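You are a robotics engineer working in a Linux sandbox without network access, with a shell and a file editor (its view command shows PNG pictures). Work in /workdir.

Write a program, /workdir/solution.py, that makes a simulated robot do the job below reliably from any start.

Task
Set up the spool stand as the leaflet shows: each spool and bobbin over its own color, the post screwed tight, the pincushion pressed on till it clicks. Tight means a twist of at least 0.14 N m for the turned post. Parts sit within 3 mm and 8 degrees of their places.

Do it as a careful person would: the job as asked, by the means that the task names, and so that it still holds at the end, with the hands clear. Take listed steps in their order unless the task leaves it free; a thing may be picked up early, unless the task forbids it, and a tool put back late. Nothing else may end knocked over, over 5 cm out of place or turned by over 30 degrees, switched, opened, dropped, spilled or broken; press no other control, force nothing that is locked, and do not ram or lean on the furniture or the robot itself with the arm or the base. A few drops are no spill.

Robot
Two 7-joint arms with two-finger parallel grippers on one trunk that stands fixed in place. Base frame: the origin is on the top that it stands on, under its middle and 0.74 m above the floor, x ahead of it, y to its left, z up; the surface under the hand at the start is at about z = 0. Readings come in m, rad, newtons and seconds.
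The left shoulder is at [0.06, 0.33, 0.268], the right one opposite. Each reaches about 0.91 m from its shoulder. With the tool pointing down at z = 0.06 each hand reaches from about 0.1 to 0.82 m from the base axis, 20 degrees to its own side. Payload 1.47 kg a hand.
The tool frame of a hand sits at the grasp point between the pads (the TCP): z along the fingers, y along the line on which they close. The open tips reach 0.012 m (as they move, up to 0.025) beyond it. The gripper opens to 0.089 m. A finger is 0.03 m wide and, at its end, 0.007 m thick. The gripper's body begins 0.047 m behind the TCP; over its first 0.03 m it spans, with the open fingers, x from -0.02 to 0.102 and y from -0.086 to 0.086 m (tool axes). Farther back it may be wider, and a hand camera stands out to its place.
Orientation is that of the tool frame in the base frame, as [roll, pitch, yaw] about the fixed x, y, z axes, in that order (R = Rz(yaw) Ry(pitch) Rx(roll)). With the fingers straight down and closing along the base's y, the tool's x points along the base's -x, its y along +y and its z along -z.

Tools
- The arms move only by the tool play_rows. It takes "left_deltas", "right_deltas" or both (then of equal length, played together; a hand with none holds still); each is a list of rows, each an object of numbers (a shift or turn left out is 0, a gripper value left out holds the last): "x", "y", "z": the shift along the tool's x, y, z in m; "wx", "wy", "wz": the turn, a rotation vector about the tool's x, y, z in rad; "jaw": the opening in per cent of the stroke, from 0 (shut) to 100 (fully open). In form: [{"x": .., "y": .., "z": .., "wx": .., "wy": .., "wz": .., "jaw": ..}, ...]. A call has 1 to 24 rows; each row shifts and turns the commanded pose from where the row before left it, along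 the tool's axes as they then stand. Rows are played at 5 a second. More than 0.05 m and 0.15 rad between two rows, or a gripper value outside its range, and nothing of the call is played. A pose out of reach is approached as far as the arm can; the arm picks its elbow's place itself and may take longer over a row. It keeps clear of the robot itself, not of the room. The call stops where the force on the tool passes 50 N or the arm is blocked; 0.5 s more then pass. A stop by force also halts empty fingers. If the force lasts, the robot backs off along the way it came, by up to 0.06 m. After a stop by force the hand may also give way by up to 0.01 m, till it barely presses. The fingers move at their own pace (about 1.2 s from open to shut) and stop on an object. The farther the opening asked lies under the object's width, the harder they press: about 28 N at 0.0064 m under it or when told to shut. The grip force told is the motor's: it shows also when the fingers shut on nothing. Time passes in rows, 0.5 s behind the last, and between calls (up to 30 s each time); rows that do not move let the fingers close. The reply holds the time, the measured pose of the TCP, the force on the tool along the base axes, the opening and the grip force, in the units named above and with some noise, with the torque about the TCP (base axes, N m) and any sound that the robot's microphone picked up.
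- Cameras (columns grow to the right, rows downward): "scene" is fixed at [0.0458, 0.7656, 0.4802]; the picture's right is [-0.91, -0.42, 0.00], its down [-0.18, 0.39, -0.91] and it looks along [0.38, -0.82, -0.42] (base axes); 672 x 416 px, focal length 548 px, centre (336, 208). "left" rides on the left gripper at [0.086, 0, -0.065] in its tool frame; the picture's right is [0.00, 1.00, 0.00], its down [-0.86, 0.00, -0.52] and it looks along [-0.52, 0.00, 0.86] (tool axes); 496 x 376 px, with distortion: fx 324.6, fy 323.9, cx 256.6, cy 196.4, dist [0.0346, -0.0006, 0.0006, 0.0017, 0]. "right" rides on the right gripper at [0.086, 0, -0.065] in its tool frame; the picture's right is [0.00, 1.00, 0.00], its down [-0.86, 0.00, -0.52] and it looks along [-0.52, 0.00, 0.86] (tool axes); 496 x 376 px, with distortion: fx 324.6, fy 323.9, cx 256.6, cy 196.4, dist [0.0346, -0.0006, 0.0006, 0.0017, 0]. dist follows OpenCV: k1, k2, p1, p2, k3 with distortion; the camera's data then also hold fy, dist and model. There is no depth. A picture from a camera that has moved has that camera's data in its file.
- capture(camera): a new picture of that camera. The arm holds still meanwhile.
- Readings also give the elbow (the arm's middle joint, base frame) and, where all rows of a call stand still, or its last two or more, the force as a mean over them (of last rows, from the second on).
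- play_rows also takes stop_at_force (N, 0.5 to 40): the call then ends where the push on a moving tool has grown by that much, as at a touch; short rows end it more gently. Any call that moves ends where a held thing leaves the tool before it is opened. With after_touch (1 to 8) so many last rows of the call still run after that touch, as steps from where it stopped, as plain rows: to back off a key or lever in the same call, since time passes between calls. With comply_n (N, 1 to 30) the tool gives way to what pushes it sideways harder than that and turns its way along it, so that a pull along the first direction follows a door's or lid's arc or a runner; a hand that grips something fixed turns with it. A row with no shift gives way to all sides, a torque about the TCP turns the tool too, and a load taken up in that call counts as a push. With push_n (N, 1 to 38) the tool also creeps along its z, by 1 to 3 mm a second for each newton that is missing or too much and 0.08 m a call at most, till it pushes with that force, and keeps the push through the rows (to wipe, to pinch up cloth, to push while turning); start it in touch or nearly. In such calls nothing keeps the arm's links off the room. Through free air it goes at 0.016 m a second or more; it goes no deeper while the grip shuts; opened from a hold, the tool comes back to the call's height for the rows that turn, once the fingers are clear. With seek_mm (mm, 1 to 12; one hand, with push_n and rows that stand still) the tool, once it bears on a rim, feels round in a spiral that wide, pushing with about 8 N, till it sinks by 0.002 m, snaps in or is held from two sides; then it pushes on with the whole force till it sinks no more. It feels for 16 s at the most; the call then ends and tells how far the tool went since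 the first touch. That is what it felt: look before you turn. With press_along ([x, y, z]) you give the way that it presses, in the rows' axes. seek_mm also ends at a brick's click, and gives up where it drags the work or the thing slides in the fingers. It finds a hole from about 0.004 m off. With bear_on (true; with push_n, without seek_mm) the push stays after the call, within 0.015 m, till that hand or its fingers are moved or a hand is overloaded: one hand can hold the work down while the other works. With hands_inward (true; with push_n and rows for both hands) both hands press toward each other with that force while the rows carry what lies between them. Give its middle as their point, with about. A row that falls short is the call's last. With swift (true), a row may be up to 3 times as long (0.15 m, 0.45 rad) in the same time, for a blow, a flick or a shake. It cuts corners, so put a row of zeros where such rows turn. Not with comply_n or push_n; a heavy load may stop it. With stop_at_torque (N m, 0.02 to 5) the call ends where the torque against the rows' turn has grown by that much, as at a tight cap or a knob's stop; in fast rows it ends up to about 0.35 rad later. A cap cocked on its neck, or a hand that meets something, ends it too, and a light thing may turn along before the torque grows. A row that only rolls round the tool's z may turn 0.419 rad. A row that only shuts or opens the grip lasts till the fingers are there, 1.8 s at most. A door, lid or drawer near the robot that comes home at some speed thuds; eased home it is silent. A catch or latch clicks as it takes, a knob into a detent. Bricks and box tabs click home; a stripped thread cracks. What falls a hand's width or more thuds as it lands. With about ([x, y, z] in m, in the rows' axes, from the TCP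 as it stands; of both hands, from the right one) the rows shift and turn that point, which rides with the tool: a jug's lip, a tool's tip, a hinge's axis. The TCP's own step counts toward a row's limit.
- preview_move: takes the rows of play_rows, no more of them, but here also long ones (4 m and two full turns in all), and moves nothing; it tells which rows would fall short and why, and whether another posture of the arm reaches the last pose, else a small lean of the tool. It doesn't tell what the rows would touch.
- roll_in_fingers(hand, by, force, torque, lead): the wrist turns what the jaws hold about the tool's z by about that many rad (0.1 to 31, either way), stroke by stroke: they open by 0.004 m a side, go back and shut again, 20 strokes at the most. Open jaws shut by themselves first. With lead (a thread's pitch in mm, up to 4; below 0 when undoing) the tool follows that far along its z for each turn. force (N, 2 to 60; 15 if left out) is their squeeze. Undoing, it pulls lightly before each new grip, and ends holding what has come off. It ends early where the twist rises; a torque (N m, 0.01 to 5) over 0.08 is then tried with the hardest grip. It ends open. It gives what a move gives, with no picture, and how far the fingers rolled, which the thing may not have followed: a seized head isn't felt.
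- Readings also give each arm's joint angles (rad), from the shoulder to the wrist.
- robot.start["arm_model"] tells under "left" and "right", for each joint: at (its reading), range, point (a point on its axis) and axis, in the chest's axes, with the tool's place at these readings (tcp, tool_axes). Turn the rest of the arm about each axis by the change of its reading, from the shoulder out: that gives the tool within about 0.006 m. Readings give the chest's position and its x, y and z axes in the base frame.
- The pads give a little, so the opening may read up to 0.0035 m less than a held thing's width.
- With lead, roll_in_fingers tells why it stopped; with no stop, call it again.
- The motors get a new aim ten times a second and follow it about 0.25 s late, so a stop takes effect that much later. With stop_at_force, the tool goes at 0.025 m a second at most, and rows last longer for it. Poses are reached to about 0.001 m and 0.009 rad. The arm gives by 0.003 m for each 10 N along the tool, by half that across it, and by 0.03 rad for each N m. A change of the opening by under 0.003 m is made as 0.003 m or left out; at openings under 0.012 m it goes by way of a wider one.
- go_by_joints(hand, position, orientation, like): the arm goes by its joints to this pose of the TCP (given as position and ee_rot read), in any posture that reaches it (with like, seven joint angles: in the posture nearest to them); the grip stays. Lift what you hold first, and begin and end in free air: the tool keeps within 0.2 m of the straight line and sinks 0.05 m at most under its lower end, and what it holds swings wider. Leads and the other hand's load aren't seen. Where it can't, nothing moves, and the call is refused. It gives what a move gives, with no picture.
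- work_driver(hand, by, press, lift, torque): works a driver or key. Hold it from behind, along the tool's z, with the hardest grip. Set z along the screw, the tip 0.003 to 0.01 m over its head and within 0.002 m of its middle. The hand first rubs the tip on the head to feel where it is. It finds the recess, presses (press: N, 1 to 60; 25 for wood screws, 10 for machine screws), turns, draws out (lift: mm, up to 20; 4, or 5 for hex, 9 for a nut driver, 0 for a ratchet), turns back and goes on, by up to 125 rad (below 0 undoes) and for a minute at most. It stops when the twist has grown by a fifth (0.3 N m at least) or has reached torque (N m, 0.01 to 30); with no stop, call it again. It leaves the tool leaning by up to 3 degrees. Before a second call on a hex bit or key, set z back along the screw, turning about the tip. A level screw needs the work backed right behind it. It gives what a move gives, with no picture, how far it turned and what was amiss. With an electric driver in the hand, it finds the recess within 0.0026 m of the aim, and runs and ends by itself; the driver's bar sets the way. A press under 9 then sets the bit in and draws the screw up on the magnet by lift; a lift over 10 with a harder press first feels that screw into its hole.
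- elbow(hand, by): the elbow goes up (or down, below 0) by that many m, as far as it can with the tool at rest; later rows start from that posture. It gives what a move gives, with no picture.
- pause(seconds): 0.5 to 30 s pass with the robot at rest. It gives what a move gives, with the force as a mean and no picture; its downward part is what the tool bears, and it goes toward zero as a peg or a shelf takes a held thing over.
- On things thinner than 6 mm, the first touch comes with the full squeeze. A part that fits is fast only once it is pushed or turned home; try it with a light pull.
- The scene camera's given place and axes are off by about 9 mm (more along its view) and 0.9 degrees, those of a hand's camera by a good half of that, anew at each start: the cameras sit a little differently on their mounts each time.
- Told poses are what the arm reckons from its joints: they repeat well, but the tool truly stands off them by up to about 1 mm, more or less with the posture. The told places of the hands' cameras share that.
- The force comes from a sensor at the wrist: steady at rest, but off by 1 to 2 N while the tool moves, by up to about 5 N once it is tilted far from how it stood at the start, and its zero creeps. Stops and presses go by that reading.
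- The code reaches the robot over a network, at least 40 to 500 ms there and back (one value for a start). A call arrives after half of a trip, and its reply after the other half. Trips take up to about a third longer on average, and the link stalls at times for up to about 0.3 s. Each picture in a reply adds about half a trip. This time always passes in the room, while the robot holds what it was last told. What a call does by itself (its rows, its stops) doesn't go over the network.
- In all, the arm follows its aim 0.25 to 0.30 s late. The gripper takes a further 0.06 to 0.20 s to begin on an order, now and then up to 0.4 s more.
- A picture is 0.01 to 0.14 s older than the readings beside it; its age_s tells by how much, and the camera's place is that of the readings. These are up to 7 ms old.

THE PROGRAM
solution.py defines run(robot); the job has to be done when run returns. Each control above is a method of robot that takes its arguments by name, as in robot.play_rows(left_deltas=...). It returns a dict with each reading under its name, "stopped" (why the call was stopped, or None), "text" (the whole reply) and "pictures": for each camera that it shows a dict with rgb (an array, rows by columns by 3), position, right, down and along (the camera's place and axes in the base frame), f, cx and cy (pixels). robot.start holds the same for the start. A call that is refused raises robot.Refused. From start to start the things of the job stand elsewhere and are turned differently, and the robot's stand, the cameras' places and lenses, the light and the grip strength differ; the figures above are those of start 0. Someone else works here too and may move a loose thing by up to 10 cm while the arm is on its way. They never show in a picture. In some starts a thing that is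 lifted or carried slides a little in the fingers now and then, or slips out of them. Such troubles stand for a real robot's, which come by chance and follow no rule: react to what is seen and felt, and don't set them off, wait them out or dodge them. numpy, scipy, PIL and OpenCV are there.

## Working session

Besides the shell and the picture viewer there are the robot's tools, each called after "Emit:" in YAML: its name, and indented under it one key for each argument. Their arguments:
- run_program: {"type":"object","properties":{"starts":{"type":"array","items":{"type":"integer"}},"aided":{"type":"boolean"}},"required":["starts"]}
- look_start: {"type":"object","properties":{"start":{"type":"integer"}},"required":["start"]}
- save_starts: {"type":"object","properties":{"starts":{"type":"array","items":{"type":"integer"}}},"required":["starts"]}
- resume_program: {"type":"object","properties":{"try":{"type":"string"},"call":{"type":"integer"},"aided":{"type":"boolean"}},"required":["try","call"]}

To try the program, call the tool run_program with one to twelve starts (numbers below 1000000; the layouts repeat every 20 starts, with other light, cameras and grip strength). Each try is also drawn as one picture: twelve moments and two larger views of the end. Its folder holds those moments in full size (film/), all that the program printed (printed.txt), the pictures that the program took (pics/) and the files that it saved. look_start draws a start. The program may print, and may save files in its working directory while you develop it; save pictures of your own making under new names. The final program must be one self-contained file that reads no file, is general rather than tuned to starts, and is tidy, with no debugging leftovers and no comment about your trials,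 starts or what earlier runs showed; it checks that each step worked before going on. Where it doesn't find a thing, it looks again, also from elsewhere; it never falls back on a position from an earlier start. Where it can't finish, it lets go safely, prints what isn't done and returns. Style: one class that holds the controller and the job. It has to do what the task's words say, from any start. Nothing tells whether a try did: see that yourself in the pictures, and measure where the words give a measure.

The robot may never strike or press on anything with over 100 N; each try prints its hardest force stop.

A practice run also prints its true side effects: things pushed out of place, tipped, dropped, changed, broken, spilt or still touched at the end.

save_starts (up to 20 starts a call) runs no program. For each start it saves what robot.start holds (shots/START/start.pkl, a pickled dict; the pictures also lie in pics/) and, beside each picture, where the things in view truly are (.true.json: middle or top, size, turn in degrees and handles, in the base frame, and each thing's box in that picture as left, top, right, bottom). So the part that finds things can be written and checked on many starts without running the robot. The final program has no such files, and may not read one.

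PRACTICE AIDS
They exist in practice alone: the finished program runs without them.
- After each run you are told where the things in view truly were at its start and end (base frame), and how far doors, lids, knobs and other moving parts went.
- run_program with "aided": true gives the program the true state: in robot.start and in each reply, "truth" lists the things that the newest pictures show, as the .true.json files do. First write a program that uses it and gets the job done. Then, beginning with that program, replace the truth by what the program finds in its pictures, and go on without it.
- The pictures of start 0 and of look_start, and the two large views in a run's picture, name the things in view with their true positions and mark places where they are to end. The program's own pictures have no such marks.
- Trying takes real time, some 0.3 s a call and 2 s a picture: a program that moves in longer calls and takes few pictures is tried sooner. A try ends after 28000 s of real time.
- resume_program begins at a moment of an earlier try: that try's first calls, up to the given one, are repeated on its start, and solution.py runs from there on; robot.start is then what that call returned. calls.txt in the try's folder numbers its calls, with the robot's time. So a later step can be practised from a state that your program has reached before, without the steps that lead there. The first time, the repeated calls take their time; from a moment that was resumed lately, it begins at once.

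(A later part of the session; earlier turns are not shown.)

```bash
cd /workdir && sed -n 1,380p src/4_job.py
```

```text
class NoWay(RuntimeError):
    """An arm can't get to a pose."""


class SpoolStand:
    """The controller of the two arms, what it knows of the table, and the job."""

    def __init__(self, robot):
        self.robot, self.state = robot, robot.start
        self.troubles = (RuntimeError, robot.Refused)
        self.arms = {hand: make_arm(robot.start, hand) for hand in HANDS}
        self.aims = {hand: self.pose(hand) for hand in HANDS}
        self.cameras = {hand: make_camera(robot.start["pictures"][hand], *self.pose(hand)) for hand in HANDS}
        self.parking, self.parked, self.clicked, self.attempt = {}, set(), False, None
        self.base, self.leaflet, self.boards, self.load = None, None, [], None
        kinds = [("post", "brown"), *product(("spool", "bobbin"), COLOURS), ("cushion", "red")]
        self.parts = [Record(kind=kind, colour=colour, at=None, axis=UP, last_seen=None, fast=False, done=False,
                             name={"post": "post", "cushion": "pincushion"}.get(kind, f"{colour} {kind}"))
                      for kind, colour in kinds]

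    # ---- The job

    def run(self):
        try:
            self.survey()
            for _ in range(2):
                for part in self.parts:
                    below = self.part_below(part)
                    if not part.done and (below is None or below.done):
                        self.install(part)
                self.inspect()
                if all(part.done for part in self.parts):
                    break
        except self.troubles as trouble:
            print(f"Stopping: {trouble}")
        finally:
            self.withdraw()
            undone = [part.name for part in self.parts if not part.done]
            print(f"Not done: {', '.join(undone)}." if undone else "The spool stand is set up.")

    def part_below(self, part):
        name = {"bobbin": f"{part.colour} spool", "cushion": "post"}.get(part.kind)
        return next((other for other in self.parts if other.name == name), None)

    def install(self, part):
        """Bring one part to its seat, turning it upright on the way and starting anew after a mishap."""
        for _ in range(TRIES):
            self.attempt = None
            try:
                self.move_once(part)
            except self.troubles as trouble:
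                print(f"The {part.name}: {trouble}")
                self.recover()
            if part.done:
                print(f"The {part.name} is in place.")
                return

    def move_once(self, part):
        """Pick a part up and bring it as near to its end as one grasp can."""
        views = self.locate(part)
        started = self.is_started(part)
        part.fast = part.fast and started
        if started and (part.fast or part.kind in ("spool", "bobbin")):
            part.done = True
            return
        plan = self.plan(part, (None,) if started else (None, *KINDS[part.kind].rests))
        if plan is None:
            part = self.neighbour(part)
            views = self.locate(part)
            plan = self.plan(part, KINDS[part.kind].rests)
        if plan is None:
            raise RuntimeError("no free grasp was found")
        self.grip(plan.hand, part, plan.grasp, views)
        if started and plan.placing.goal.on_stand:
            self.fasten(plan.hand, part)
            return
        self.glide(plan.hand, self.aims[plan.hand][0] + HOVER * UP)
        (self.mount if plan.placing.goal.on_stand else self.set_down)(plan.hand, part, plan.placing)

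    def neighbour(self, part):
        """The loose part that most likely blocks the way to this one."""
        gaps = [(distance(part_solid(part, 0.0), surface(other)).min(), k) for k, other in enumerate(self.parts)
                if other is not part and other.at is not None and not other.done]
        if not gaps or min(gaps)[0] > 0.04:
            raise RuntimeError("no free grasp was found")
        return self.parts[min(gaps)[1]]

    def grip(self, hand, part, grasp, views):
        """Hover over a part, make sure that it is still there, go down and grip it."""
        self.park(self.other(hand))
        self.attempt = hand, grasp
        self.travel(hand, grasp.at + HOVER * UP, grasp.axes, grasp.joints, grasp.opening)
        view = self.look(hand)
        self.review([view], part)
        views, highest = self.only(part, views + [view]), self.highest_at(part, part.at)
        fit = settle(part, views, fit_outline(part, views, part, resting(part, highest)), highest)
        if (not shows(part, views[-1]) and fit.matched[-1] < 0.38 or has_shifted(part, views[-1])
                or np.linalg.norm(fit.at - part.at) > 0.004):
            raise RuntimeError("it isn't seen where it was")
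        part.at, part.axis = fit.at, fit.axis * np.sign(fit.axis @ part.axis)
        at, axes = tool_poses(grasp.hold.at, grasp.hold.axis, part.at, grasp.side * part.axis,
                              grasp.axes @ across(grasp.hold.axis))
        if column_room(hand_balls(grasp.opening), at[None], axes[None], HOVER, self.solids(hand, part))[0] < -0.002:
            raise RuntimeError("something is in the way of the fingers")
        self.glide(hand, at + (HOVER - 0.01) * UP, axes)
        if self.descend(hand, at, 4.0) > 0.0025:
            raise RuntimeError("the fingers met something")
        self.set_jaws(hand, 0.0)
        if not -0.0045 < self.opening(hand) - held_width(part.kind, grasp.hold.axis) < 0.003:
            self.set_jaws(hand, grasp.opening)
            raise RuntimeError("the fingers didn't shut on it")
        now, axes = self.pose(hand)
        self.load = Record(hand=hand, part=part, at=(part.at - now) @ axes * [1, 0, 1], axis=grasp.hold.axis)
        part.last_seen, part.at = part.at, None

    def carry(self, hand, placing):
        """Bring the held part over a goal, and see how it sits in the fingers. Gives the view from there."""
        self.attempt = hand, placing
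        self.travel(hand, placing.at + (placing.goal.rise - placing.drop) * UP, placing.axes, placing.joints)
        return self.check_hold(hand)

    def set_down(self, hand, part, placing):
        """Lower the held part onto a free spot till it touches, and let go."""
        self.carry(hand, placing)
        at, _ = self.line_up(hand, part, placing.goal.at, placing)
        if self.descend(hand, at - 0.005 * UP * (placing.drop == 0), 2.5) > 0.012:
            raise RuntimeError("it touched down too soon")
        self.release(hand)

    def mount(self, hand, part, placing):
        """Bring the held part over its pin, the stud or the tenon, put it on, and check it."""
        view = self.carry(hand, placing)
        for _ in range(3):
            if self.check_base(view):
                at, axes = self.line_up(hand, part, self.seat(part), placing)
                if self.thread_on(hand, part, at, placing.drop):
                    return self.fasten(hand, part)
                self.glide(hand, at + (placing.goal.rise - placing.drop) * UP, axes)
                view = self.check_hold(hand)
                continue
            self.find_base(hand)
            placing = best_placing(self.arms[hand], part, self.load, self.goals(hand, part, None), self.solids(hand))
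            if placing is None:
                break
            view = self.carry(hand, placing)
        raise RuntimeError("it didn't go on")

    def line_up(self, hand, part, goal, placing):
        """Hover so that the part, as it now sits in the fingers, is straight over a goal. Gives the end pose."""
        at, axes = tool_poses(self.load.at, self.load.axis, goal + placing.drop * UP, placing.way,
                              placing.axes @ across(self.load.axis))
        balls = hand_balls(self.opening(hand) + 0.006)
        for extra in [drop for drop in KINDS[part.kind].drops if drop + placing.drop <= KINDS[part.kind].drops[-1]]:
            if column_room(balls, at[None] + extra * UP, axes[None], placing.goal.rise, self.solids(hand))[0] > -0.002:
                placing.drop += extra
                self.glide(hand, at + (placing.goal.rise - placing.drop + extra) * UP, axes)
                return at + extra * UP, axes
        raise RuntimeError("it has slid too far in the fingers")

    def thread_on(self, hand, part, at, drop):
        """Lower the held part over its pin, feeling for the hole if it lands on the tip. Tells whether it went on."""
        def is_on():
            return self.pose(hand)[0][2] - at[2] + drop < max(KINDS[part.kind].engaged, drop + 0.003)

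        end = at - 0.0015 * UP * (drop == 0)
        self.descend(hand, end, 3.0)
        for options in ({}, {"seek_mm": 4}, {"seek_mm": 7}):
            if not is_on():
                self.push(hand, 5, rows=3, **options)
        if is_on() and part.kind in ("spool", "bobbin") and self.pose(hand)[0][2] - end[2] > 0.004:
            self.descend(hand, np.append(self.aims[hand][0][:2], end[2]), 8.0)
        return is_on()

    def fasten(self, hand, part):
        """Screw or press home a part that has been put on, let go of it, and see that it sits."""
        self.clicked = False
        if part.kind == "post":
            self.screw_tight(hand, part)
        if part.kind == "cushion":
            self.press_on(hand)
        self.release(hand)
        part.fast = part.kind != "cushion" or self.clicked
        self.confirm(hand, part)
        if not part.fast:
            self.press_from_above(hand, part)
            part.fast = self.clicked
            self.confirm(hand, part)
        if not part.fast:
            raise RuntimeError("it didn't click")
        part.done = True

    def screw_tight(self, hand, part):
        """Turn the post down its thread till the twist has risen, and try that twist by a last small turn."""
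        self.push(hand, 5, rows=5)
        (now, axes), hold = self.pose(hand), self.load
        self.load, part.at, part.axis = None, self.seat(part), UP
        if abs(hold.at[0]) > 0.001 or angle_between(axes[:, 2], -UP) > 0.025:
            self.set_jaws(hand, 2 * KINDS["post"].radius + 0.008)
            self.glide(hand, np.append((now + axes @ hold.at)[:2], now[2]), pointing_down(np.arctan2(axes[1, 0], axes[0, 0])))
        for _ in range(4):
            self.act(hand, self.robot.roll_in_fingers(hand=hand, by=25, force=20, torque=TRIED_TWIST, lead=1.0))
            if "twist" in (self.state["stopped"] or "") and self.holds_twist(hand):
                return
        raise RuntimeError("it didn't get tight")

    def holds_twist(self, hand):
        """Whether the post stands up to more than the twist that counts as tight."""
        self.set_jaws(hand, 0.0)
        before = self.twist(hand)
        for _ in range(12):
            at, axes = self.aims[hand]
            self.glide(hand, at, axes @ turn(0.05 * UP))
            twist = self.twist(hand) - before
            if twist > TIGHT_TWIST + 0.03:
                break
        self.set_jaws(hand, 2 * KINDS["post"].radius + 0.012)
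        return twist > TIGHT_TWIST + 0.01

    def twist(self, hand):
        self.state = self.robot.pause(seconds=1.0)
        return self.state[f"{hand}_torque"][2]

    def press_on(self, hand):
        """Press straight down, harder and harder, till the pincushion clicks."""
        for force in (24, 31, 38):
            if not self.clicked:
                self.push(hand, force, rows=8)

    def press_from_above(self, hand, part):
        """Press the pincushion with the shut fingertips, in case it slid in the grip before it could click."""
        yaws, top = np.arange(12) * np.pi / 6, self.seat(part) + (KINDS[part.kind].half + tip_reach(0.0)) * UP
        if not self.go_to_best(hand, np.tile(top + 0.04 * UP, (12, 1)), np.array([pointing_down(yaw) for yaw in yaws]), 0 * yaws):
            raise RuntimeError("it can't be reached from above")
        self.set_jaws(hand, 0.0)
        self.descend(hand, top, 3.0)
        self.press_on(hand)
        self.glide(hand, top + HOVER * UP)

    def release(self, hand):
        """Open the jaws as far as there is room, and lift the hand off."""
        at, axes = self.pose(hand)
        if self.load:
            part, width = self.load.part, self.opening(hand)
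            things = self.solids(hand)
            wide = next((width + spare for spare in (0.024, 0.014)
                         if column_room(hand_balls(width + spare), at[None] + 0.002 * UP, axes[None], HOVER, things)[0] > 0),
                        width + 0.008)
            part.at, part.axis, self.load = at + axes @ self.load.at, axes @ self.load.axis, None
            self.set_jaws(hand, wide)
        self.glide(hand, self.aims[hand][0] + 0.015 * UP, step=0.005)
        self.glide(hand, self.aims[hand][0] + (HOVER - 0.015) * UP)

    def confirm(self, hand, part):
        """See whether a part sits on its seat, from where the hand is and, in doubt, from two more sides."""
        views = []
        for _ in range(3):
            views.append(self.look_at(hand, self.seat(part), [view.yaw for view in views], elevation=0.85)
                         if views else self.look(hand))
            self.check_base(views[-1])
            if self.sits(part, views):
                part.at, part.axis = self.seat(part), UP
                return
        raise RuntimeError("it isn't on its seat")

    def sits(self, part, views):
        """Whether these views show a part on its seat. A single one tells its height only roughly."""
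        seat = Record(at=self.seat(part), axis=UP)
        fit = fit_outline(part, self.only(part, views), seat,
                          lambda at, axis: np.append((at - seat.at)[:2] / 0.0002, axis[:2] / 0.005))
        off = fit.at - seat.at
        return (fit.merit > 0.35 and fit.share > 0 and np.linalg.norm(off[:2]) < 0.003
                and abs(off[2]) < (0.003 if len(views) > 1 else 0.0045))

    def inspect(self):
        """Look the whole stand over from three sides."""
        hand, views = self.nearer_hand(self.base.at), []
        for _ in range(3):
            views.append(self.look_at(hand, self.base.at + 0.07 * UP, [view.yaw for view in views], 0.26, 0.8))
            self.check_base(views[-1])
        for part in self.parts:
            part.done = part.done and self.sits(part, views)

    def recover(self):
        """After a mishap: note the pose that failed, and put down what is still held."""
        if self.attempt:
            self.arms[self.attempt[0]].failures.append(self.attempt[1])
        if self.load:
            hand, part = self.load.hand, self.load.part
            try:
                self.glide(hand, self.aims[hand][0] + 0.03 * UP)
                placings = (best_placing(self.arms[hand], part, self.load, self.goals(hand, part, rest), self.solids(hand))
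                            for rest in KINDS[part.kind].rests)
                placing = next((placing for placing in placings if placing), None)
                if placing is None:
                    raise RuntimeError("there is no good way to put it down")
                self.set_down(hand, part, placing)
            except self.troubles as trouble:
                print(f"The {part.name}: {trouble}")
                if self.load:
                    self.descend(hand, self.aims[hand][0] * [1, 1, 0], 3.0)
                    self.release(hand)

    def withdraw(self):
        """Let go of everything and bring both hands clear of the work."""
        for step in (self.recover, *(lambda hand=hand: self.park(hand) for hand in HANDS)):
            try:
                step()
            except self.troubles as trouble:
                print(f"While withdrawing: {trouble}")

    # ---- Planning

    def seat(self, part):
        return seat_on(self.base, part)

    def is_started(self, part):
        """Whether a part has been put on its pin, the stud or the tenon."""
        off, upright = part.at - self.seat(part), abs(part.axis[2]) if KINDS[part.kind].reversible else part.axis[2]
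        return np.linalg.norm(off[:2]) < 0.004 and abs(off[2]) < min(KINDS[part.kind].engaged, 0.007) and upright > 0.98

    def goals(self, hand, part, rest):
        """A part's seat if `rest` is None, else free spots for it to rest on at that tilt in degrees."""
        shape = KINDS[part.kind]
        if rest is None:
            tip = {"post": STUD_TOP, "cushion": KINDS["post"].seat + KINDS["post"].half}.get(part.kind, PIN_TOP)
            return [Record(at=self.seat(part), tilt=0.0, rise=tip + 0.02 - shape.seat + shape.half, on_stand=True)]
        tilt, foot = np.radians(rest), max(shape.radius, shape.half) if rest else shape.r[2] + 0.003
        return [Record(at=spot + hang(part.kind, [0, 0, np.cos(tilt)]) * UP, tilt=tilt, rise=0.05, on_stand=False)
                for spot in self.free_spots(hand, part, foot)]

    def free_spots(self, hand, part, foot):
        """A few level spots with room all round, near the part and the base."""
        spots = grid_points(np.arange(0.2, 0.5, 0.012), np.arange(-0.42, 0.42, 0.012), (0.0,))
        level = np.ones(len(spots), bool)
        for board in self.boards:
            off_edge = distance(solid(board.at, (*np.divide(board.size, 2), 1.0), turn(board.yaw * UP)), spots)
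            level &= np.abs(off_edge) > foot + 0.008
            spots[off_edge < 0, 2] = BOARD_TOP
        loose = [thing for thing in self.solids(hand, part) if thing.margin > FLOOR_ROOM]
        room = np.min([distance(thing, spots + 0.025 * UP) for thing in loose]
                      + [np.linalg.norm(spots - self.base.at, axis=1) - BASE_RADIUS], axis=0) - foot
        from_shoulder = np.linalg.norm((spots - self.arms[hand].points[0])[:, :2], axis=1)
        here = part.last_seen if part.at is None else part.at
        cost = (np.linalg.norm(spots - here, axis=1) + 0.5 * np.linalg.norm(spots - self.base.at, axis=1)
                + 5 * np.maximum(0.06 - room, 0) + 4 * np.maximum(0.3 - from_shoulder, 0)
                + 2 * np.maximum(0.13 - distance(self.leaflet_solid(), spots), 0))
        cost[~level | (room < 0.025)] = np.inf
        chosen = []
        while len(chosen) < 4 and np.isfinite(cost.min()):
            chosen.append(spots[cost.argmin()])
            cost[np.linalg.norm(spots - chosen[-1], axis=1) < 0.06] = np.inf
        return chosen

    def plan(self, part, rests):
        """The best hand, grasp and placing for one of these ends, counting what is left to do there; or None."""
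        tilt = np.degrees(angle_between(part.axis, UP))
        tilt = min(tilt, 180 - tilt) if KINDS[part.kind].reversible else tilt
        plans = []
        for rest in rests:
            left = 0.0 if rest is None else 2.0 + 3.0 * (rest > 45) + 8.0 * (tilt - rest * (rest > 45) < 20)
            for hand in HANDS:
                if all(plan.cost > left for plan in plans):
                    plans += self.plans_for(hand, part, self.goals(hand, part, rest), left + 0.4 * (hand in self.parked))
        return min(plans, key=lambda plan: plan.cost, default=None)

    def plans_for(self, hand, part, goals, cost):
        """This hand's good grasps, each with its placing at one of these goals and its cost on top of `cost`."""
        arm, things, placings, plans = self.arms[hand], self.solids(hand, part), {}, []
        straight = bool(goals) and goals[0].on_stand and part.kind in ("post", "cushion")
        if not goals or straight and part.axis[2] < 0.98:
            return []
        choices = [rate_holds(part, goals[0].tilt, straight)]
        if KINDS[part.kind].reversible and goals[0].tilt > 1.5 and abs(part.axis[2]) < 0.5:
            choices.append(end_holds(part))
        for holds, (spare, risk) in product(choices, ((0.013, 0.0), (0.007, 0.8))):
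            if any(plan.cost < cost + risk + 1.5 for plan in plans):
                continue
            placings.clear()
            for grasp in grasp_options(arm, part, holds, spare, things):
                key = (*grasp.hold.at, *grasp.hold.axis)
```

```bash
cd /workdir && sed -n 381,760p src/4_job.py
```

```text
                if key not in placings and len(placings) < (6 if any(placings.values()) else 25):
                    placings[key] = best_placing(arm, part, grasp.hold, goals, things)
                if placings.get(key):
                    plans.append(Record(hand=hand, grasp=grasp, placing=placings[key],
                                        cost=cost + risk + grasp.cost + placings[key].cost))
        return plans

    def leaflet_solid(self):
        axes = leaflet_axes(self.leaflet)
        half = np.array([0.1, LEAFLET_WIDTH / 2, LEAFLET_LENGTH / 2])
        return solid(self.leaflet.at + axes @ (half * [1, 0, 1]), half, axes, 0.008)

    def solids(self, hand, but=None):
        """All that this hand has to keep clear of. What isn't known yet is taken to fill the table."""
        other = self.other(hand)
        things = [solid((0, 0, -1), (2, 2, 1), margin=FLOOR_ROOM), *ROOM_AND_MAST,
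                  *arm_solids(self.arms[other], self.parking.get(other, self.joints(other)))]
        if self.base is None or self.leaflet is None:
            return things + [solid((0.5, 0, 0), (0.35, 0.6, 0.13), margin=FLOOR_ROOM)]
        things.append(self.leaflet_solid())
        things += [solid(board.at, (*np.divide(board.size, 2) + 0.001, BOARD_TOP), turn(board.yaw * UP), FLOOR_ROOM)
                   for board in self.boards]
        things.append(solid(self.base.at, (BASE_RADIUS + 0.001, PAD_TOP), margin=FLOOR_ROOM))
        things.append(solid(self.base.at, (0.003, STUD_TOP), margin=0.002))
        things += [solid(pad * [1, 1, 0], (0.0022, PIN_TOP), margin=0.003) for pad in pad_places(self.base)]
        return things + [part_solid(part, FLOOR_ROOM if part.done and part.kind == "spool" else 0.002)
                         for part in self.parts if part is not but and part.at is not None]

    def highest_at(self, part, place):
        """How high the underside of a part may lie at this place."""
        if np.linalg.norm((place - self.base.at)[:2]) > BASE_RADIUS + 0.01:
            return BOARD_TOP
        return KINDS[part.kind].seat - KINDS[part.kind].half + 0.012

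    def nearer_hand(self, place):
        return "left" if place[1] > self.base.at[1] else "right"

    @staticmethod
    def other(hand):
        return HANDS[1 - HANDS.index(hand)]

    # ---- Seeing

    def survey(self):
        """Look the table over with both hands, calibrate their cameras on the base, and find all things."""
        views = {}
        for hand, side in zip(HANDS, (1, -1)):
            self.park(self.other(hand))
            pictures = []
            for x, y, yaw, elevation in ((0.28, 0.16, 90, 60), (0.39, 0.14, 180, 56), (0.29, 0.33, 270, 62)):
                yaws = side * np.radians(yaw + np.array([0, -15, 15, -30, 30, -50, 50]))
                self.go_to_view(hand, np.array([x, side * y - 0.03, 0]), 0.41, yaws, np.full(7, np.radians(elevation)),
                                np.arange(7.0))
                pictures.append(self.robot.capture(camera=hand)["pictures"][hand])
            self.cameras[hand].white = white_of(pictures)
            views[hand] = [make_view(picture, self.cameras[hand], self.opening(hand)) for picture in pictures]
        everything = views["left"] + views["right"]
        self.boards, self.leaflet = find_furniture(everything)
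        self.base = self.likeliest_base(everything)
        if self.base is None:
            self.find_base("right")
        for hand in reversed(HANDS):
            self.calibrate(hand, views[hand])
        self.boards, self.leaflet = find_furniture(everything)
        for part in sorted(self.parts, key=lambda part: -KINDS[part.kind].radius * KINDS[part.kind].half):
            self.search(part, everything)

    def likeliest_base(self, views):
        seen = [base for base in (spot_base(without(view, [leaflet_face(self.leaflet)])) for view in views) if base]
        return max(seen, key=lambda base: sum(np.linalg.norm(base.at - other.at) < 0.03 for other in seen), default=None)

    def find_base(self, hand):
        """Look for the base from farther off: round its last place, then across the table."""
        places = [np.array([0.32, y, 0.0]) for y in (-0.05, 0.15, -0.25)]
        views = []
        for place in ([] if self.base is None else [self.base.at] * 2) + places:
            views.append(self.look_at(hand, place, [view.yaw for view in views[-1:]], 0.33, 1.1))
            if self.base is None:
                self.base = self.likeliest_base(views[-1:])
                if self.base:
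                    return
            elif self.track_base(views[-1], Record(**{**vars(self.base), "at": place}), 0.14).sure:
                return
        raise RuntimeError("the base wasn't found")

    def check_base(self, view):
        """Update the base's place from a view. Tells False if the view shows that it is no longer there."""
        fit = self.track_base(view, self.base, 0.0)
        if fit.seen > 0.15 and fit.matched < 0.75:
            fit = self.track_base(view, self.base, 0.015, fit.matched)
        return fit.seen < 0.2 or fit.matched > 0.4

    def track_base(self, view, guess, spread, to_beat=0.0):
        """Fit the base to a view, within `spread` of a guess, and take its place over if the fit is sure."""
        seated = [part for part in self.parts if part.done]
        loose = [surface(part) for part in self.parts if part.at is not None and not part.done]
        view = without(view, loose + self.held_outline())
        if spread:
            guess = match_base(without(view, [leaflet_face(self.leaflet)]), guess, seated, spread)
        for _ in range(2):
            guess = fit_base(without(view, [surface(part, seat_on(guess, part), UP) for part in seated]), guess)
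        guess.sure = guess.seen > 0.18 and guess.matched > max(0.55, to_beat)
        if guess.sure:
            self.base = guess
            for part in seated:
                part.at = self.seat(part)
        guess.matched = max(guess.matched, to_beat)
        return guess

    def calibrate(self, hand, far_views):
        """Find how this hand's camera truly sits, from views of the base all over its picture."""
        camera, views = self.cameras[hand], []
        shots = ((0.2, 1.1, (0.06, -0.02)), (0.22, 0.8, (-0.07, -0.02)), (0.17, 1.4, (0, -0.01)),
                 (0.24, 1.0, (0.09, -0.05)), (0.2, 1.2, (-0.06, -0.02)))
        for _ in range(2):
            for reach, elevation, aside in shots:
                views.append(self.look_at(hand, self.base.at + PAD_TOP * UP, [view.yaw for view in views[-4:]],
                                          reach, elevation, aside))
                self.base = self.likeliest_base(views[-1:]) or self.base
            self.base, good = calibrate(far_views + views, camera)
            for view in far_views + views:
                place_view(view, camera)
            if good:
                return
        raise RuntimeError(f"the {hand} camera couldn't be calibrated")

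    def held_outline(self):
        if not self.load:
            return []
        at, axes = self.pose(self.load.hand)
        return [surface(self.load.part, at + axes @ self.load.at, axes @ self.load.axis)]

    def only(self, part, views):
        """These views with all else hidden that could be taken for this part or could cover it."""
        things = [(surface(other), other.colour) for other in self.parts if other is not part and other.at is not None]
        things += [(pad, colour) for pad, colour in zip(pad_rims(self.base, 0.001), COLOURS)]
        if part.at is None:
            hidden = [points for points, _ in things] + [leaflet_face(self.leaflet)] + self.held_outline()
            return [without(view, hidden) for view in views]
        alike = [points for points, colour in things if colour == part.colour] + [leaflet_face(self.leaflet)]
        return [without(without(view, alike, [surface(part)]),
                        [points for points, _ in things if in_front(points, part, view)] + self.held_outline())
                for view in views]

    def search(self, part, views):
        """Look for a part anywhere in these views."""
        part.at = None
        fit = search_part(part, self.only(part, views), lambda place: self.highest_at(part, place))
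        if fit and fit.merit > 0.4:
            part.at, part.axis, part.last_seen = fit.at, fit.axis, fit.at

    def review(self, views, but):
        """Notice in these views whether any other loose part has been moved, and where to."""
        for part in self.parts:
            if part is not but and not part.done and part.at is not None:
                if not all(shows(part, view) for view in self.only(part, views)):
                    self.search(part, views)

    def locate(self, part):
        """Measure a part closely from two sides, searching the table if it isn't where it was."""
        sweep = sorted(grid_points((0.15, 0.33, 0.5), (-0.42, -0.15, 0.12, 0.38), (0.0,)),
                       key=lambda place: np.linalg.norm(place - (self.base.at if part.last_seen is None else part.last_seen)))
        sweep = ([] if part.last_seen is None else [part.last_seen * [1, 1, 0]]) + sweep
        while part.at is not None or sweep:
            for _ in range(2):
                if part.at is not None:
                    views = self.measure(self.nearer_hand(part.at), part)
                    if views:
                        return views
            part.at = None
            if sweep:
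                place, views = sweep.pop(0), []
                for _ in range(2):
                    views.append(self.look_at(self.nearer_hand(place), place, [view.yaw for view in views], 0.34, 1.0))
                self.review(views, part)
                self.search(part, views)
        raise RuntimeError("it wasn't found")

    def measure(self, hand, part):
        """Take close views of a part and fit its pose to them. Gives the views, or None if it isn't there."""
        views = []
        for count in (2, 3):
            while len(views) < count:
                views.append(self.look_at(hand, part.at, [view.yaw for view in views], part=part))
            if not self.check_base(views[-1]) and not self.check_base(views[-2]):
                self.find_base(hand)
            self.review(views, part)
            fit = measure_part(part, self.only(part, views), part.at, self.highest_at(part, part.at))
            if fit.merit > 0.45 and fit.share > 0.1 and np.sum((fit.seen > 0.4) & (fit.matched > 0.35)) >= 2:
                part.at, part.axis, part.last_seen = fit.at, fit.axis, fit.at
                return views
            if fit.share < 0.1:
                break
        self.search(part, views[-2:])
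        return None

    def check_hold(self, hand):
        """Look where the held part now sits between the pads. Gives that view."""
        view = self.look(hand)
        if not is_end_hold(self.load.axis):
            fit = fit_held(self.load.part, view, self.load)
            if fit.merit > 0.2:
                self.load.at, self.load.axis = fit.at, fit.axis
            else:
                self.set_jaws(hand, 0.0)
        return view

    def look(self, hand):
        picture = self.robot.capture(camera=hand)["pictures"][hand]
        return make_view(picture, self.cameras[hand], self.opening(hand))

    def look_at(self, hand, target, used_yaws, reach=0.19, elevation=0.95, aside=(0, 0), part=None):
        """Take a view of a place from a side that is easy to reach and unlike those used before."""
        yaws, elevations = grid_points(np.arange(24) * np.pi / 12, elevation + np.array([0, 0.2, 0.45]), (0,)).T[:2]
        cost = 3 * (elevations - elevation)
        for used in used_yaws:
            cost += 3 * np.maximum(1.6 - np.abs(np.angle(np.exp(1j * (yaws - used)))), 0) ** 2
        if part:
            ways = np.cos(elevations)[:, None] * heading(yaws) + np.sin(elevations)[:, None] * UP
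            sight = np.pad(target + ways[:, None] * np.arange(0.02, 0.15, 0.01)[:, None], ((0, 0), (0, 0), (0, 1)))
            others = [part_solid(other, 0.0) for other in self.parts if other is not part and other.at is not None]
            cost += 150 * (0.03 - clearance(others, sight))
        self.go_to_view(hand, target, reach, yaws, elevations, cost, aside)
        return self.look(hand)

    def go_to_view(self, hand, target, reach, yaws, elevations, cost, aside=(0, 0)):
        self.park(self.other(hand))
        for farther in (0.0, 0.05, 0.11):
            places, axes = viewpoints(self.cameras[hand], target, reach + farther, yaws, elevations, aside)
            if self.go_to_best(hand, places, axes, cost):
                return
        raise RuntimeError("no place to look from can be reached")

    # ---- Moving

    def pose(self, hand):
        return (np.array(self.state[f"{hand}_position"]),
                Rotation.from_euler("xyz", self.state[f"{hand}_ee_rot"]).as_matrix())

    def joints(self, hand):
        return np.array(self.state[f"{hand}_joint angles"])

    def opening(self, hand):
        return self.state[f"{hand}_grip_width"]

    def balls(self, hand, opening=None):
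        """The hand and what it holds, at the present opening and at the given one."""
        balls = [hand_balls(width) for width in {self.opening(hand), opening} - {None}]
        if self.load and self.load.hand == hand:
            balls.append(held_balls(self.load.part, self.load))
        return np.vstack(balls)

    def travel_solids(self, hand):
        """The solids, the other arm as it stands, and a slab as high as a loose part, wherever one may have been put."""
        other = self.other(hand)
        return self.solids(hand) + arm_solids(self.arms[other], self.joints(other)) + [solid((0, 0, 0), (2, 2, 0.055))]

    def park(self, hand):
        if hand not in self.parked:
            yaws = np.arange(12) * np.pi / 6
            places = np.tile([0.33, 0.46 if hand == "left" else -0.5, 0.36], (len(yaws), 1))
            if not self.go_to_best(hand, places, np.array([pointing_down(yaw) for yaw in yaws]), 0 * yaws):
                raise RuntimeError(f"the {hand} arm can't be put out of the way")
            self.parking[hand] = self.joints(hand)
            self.parked.add(hand)

    def go_to_best(self, hand, places, axes, cost):
        """Go, with open jaws unless they hold something, to the best of these poses. Tells whether one would do."""
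        opening = None if self.load and self.load.hand == hand else STROKE
        joints, effort = postures(self.arms[hand], places, axes, self.balls(hand, opening), self.travel_solids(hand),
                                  TRAVEL_ROOM)
        cost = cost + effort + 0.15 * np.abs(joints - self.joints(hand)).max(axis=1)
        for best in np.argsort(cost)[:min(3, np.isfinite(cost).sum())]:
            try:
                self.travel(hand, places[best], axes[best], joints[best], opening)
                return True
            except NoWay:
                continue
        return False

    def travel(self, hand, at, axes, joints, opening=None):
        """Go to a pose in this posture: up, across by the joints, and down again as far as needed."""
        way = find_way(self.arms[hand], self.joints(hand), joints, self.balls(hand, opening), self.travel_solids(hand))
        if way is None:
            raise NoWay("there is no free way for the arm")
        self.parked.discard(hand)
        lift, stations = way
        if lift:
            self.glide(hand, self.aims[hand][0] + lift * UP)
        if opening and abs(opening - self.opening(hand)) > 0.002:
            self.set_jaws(hand, opening)
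        for posture in stations:
            self.swing(hand, posture)
        if np.linalg.norm(self.aims[hand][0] - at) > 0.002:
            self.glide(hand, at, axes)

    def swing(self, hand, posture):
        """Turn all joints evenly to a posture. Where the robot won't, lead the tool along the same way."""
        start = self.joints(hand)
        steps = np.linspace(0, 1, 2 + int(np.abs(posture - start).sum() / 0.08))[1:, None]
        places, frames, _, _ = forward(self.arms[hand], start + steps * (posture - start))
        try:
            self.act(hand, self.robot.go_by_joints(hand=hand, position=places[-1].tolist(), like=posture.tolist(),
                                                   orientation=Rotation.from_matrix(frames[-1]).as_euler("xyz").tolist()))
        except self.robot.Refused:
            return self.follow(hand, places, frames)
        if self.state["stopped"]:
            raise RuntimeError(f"the arm was stopped on its way: {self.state['stopped']}")
        self.aims[hand] = places[-1], frames[-1]

    def glide(self, hand, at, axes=None, step=0.02, **options):
        """Move the tool in a straight line."""
        start, start_axes = self.aims[hand]
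        twist = np.zeros(3) if axes is None else Rotation.from_matrix(start_axes.T @ axes).as_rotvec()
        count = int(max(1, np.ceil(np.linalg.norm(at - start) / step), np.ceil(np.linalg.norm(twist) / 0.08)))
        steps = np.arange(1, count + 1)[:, None] / count
        self.follow(hand, start + steps * (at - start), start_axes @ turn(steps * twist), **options)

    def follow(self, hand, places, frames, **options):
        """Move the tool through these poses, one to a row. With options, a stop ends the move; else it is a mishap."""
        poses = [self.aims[hand], *zip(places, frames)]
        rows = [dict(zip(("x", "y", "z", "wx", "wy", "wz"),
                         np.append((end - at) @ axes, Rotation.from_matrix(axes.T @ end_axes).as_rotvec()).tolist()))
                for (at, axes), (end, end_axes) in zip(poses, poses[1:])]
        for first in range(0, len(rows), 24):
            self.play(hand, rows[first:first + 24], **options)
            if self.state["stopped"] and options:
                return
            if self.state["stopped"]:
                raise RuntimeError(f"the arm was stopped: {self.state['stopped']}")
            if "out of reach" in self.state["text"]:
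                raise NoWay("the arm fell short")
        if np.linalg.norm(self.pose(hand)[0] - places[-1]) < 0.002:
            self.aims[hand] = poses[-1]

    def push(self, hand, force, rows, **options):
        """Press straight down with this force for so many rows, then take back what the arm gave under it."""
        down = -self.aims[hand][1][2]
        self.play(hand, [{}] * rows, push_n=force, press_along=down.tolist(), **options)
        if not self.state["stopped"]:
            ease = GIVE_PER_NEWTON * np.clip(self.state[f"{hand}_contact_force"][2], 0, force + 3)
            self.play(hand, [dict(zip("xyz", (-ease * down).tolist()))])

    def descend(self, hand, at, force):
        """Go gently to a place below, till something is touched. Gives the height that is left."""
        axes = self.aims[hand][1]
        for _ in range(3):
            before = self.pose(hand)[0][2]
            self.glide(hand, at, axes, step=0.002, stop_at_force=force)
            left = self.pose(hand)[0][2] - at[2]
            if not self.state["stopped"] or left < 0.005 or before - self.pose(hand)[0][2] < 0.003:
                break
        return left

    def set_jaws(self, hand, opening):
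        aim = self.aims[hand]
        self.play(hand, [{"jaw": float(np.clip(100 * opening / STROKE, 0, 100))}])
        self.aims[hand] = self.aims[hand] if self.state["stopped"] else aim

    def play(self, hand, rows, **options):
        self.act(hand, self.robot.play_rows(**{f"{hand}_deltas": rows}, **options))

    def act(self, hand, reply):
        """Take in the reply to a move, and make sure that what was held is still there."""
        self.state = reply
        self.aims[hand] = self.pose(hand)
        self.clicked = self.clicked or "snap" in reply["text"] or "click" in reply["text"]
        if self.load and self.opening(self.load.hand) < 0.006:
            self.load.part.last_seen, self.load = self.pose(self.load.hand)[0] * [1, 1, 0], None
            raise RuntimeError("it has slipped out of the fingers")


def run(robot):
    SpoolStand(robot).run()
```

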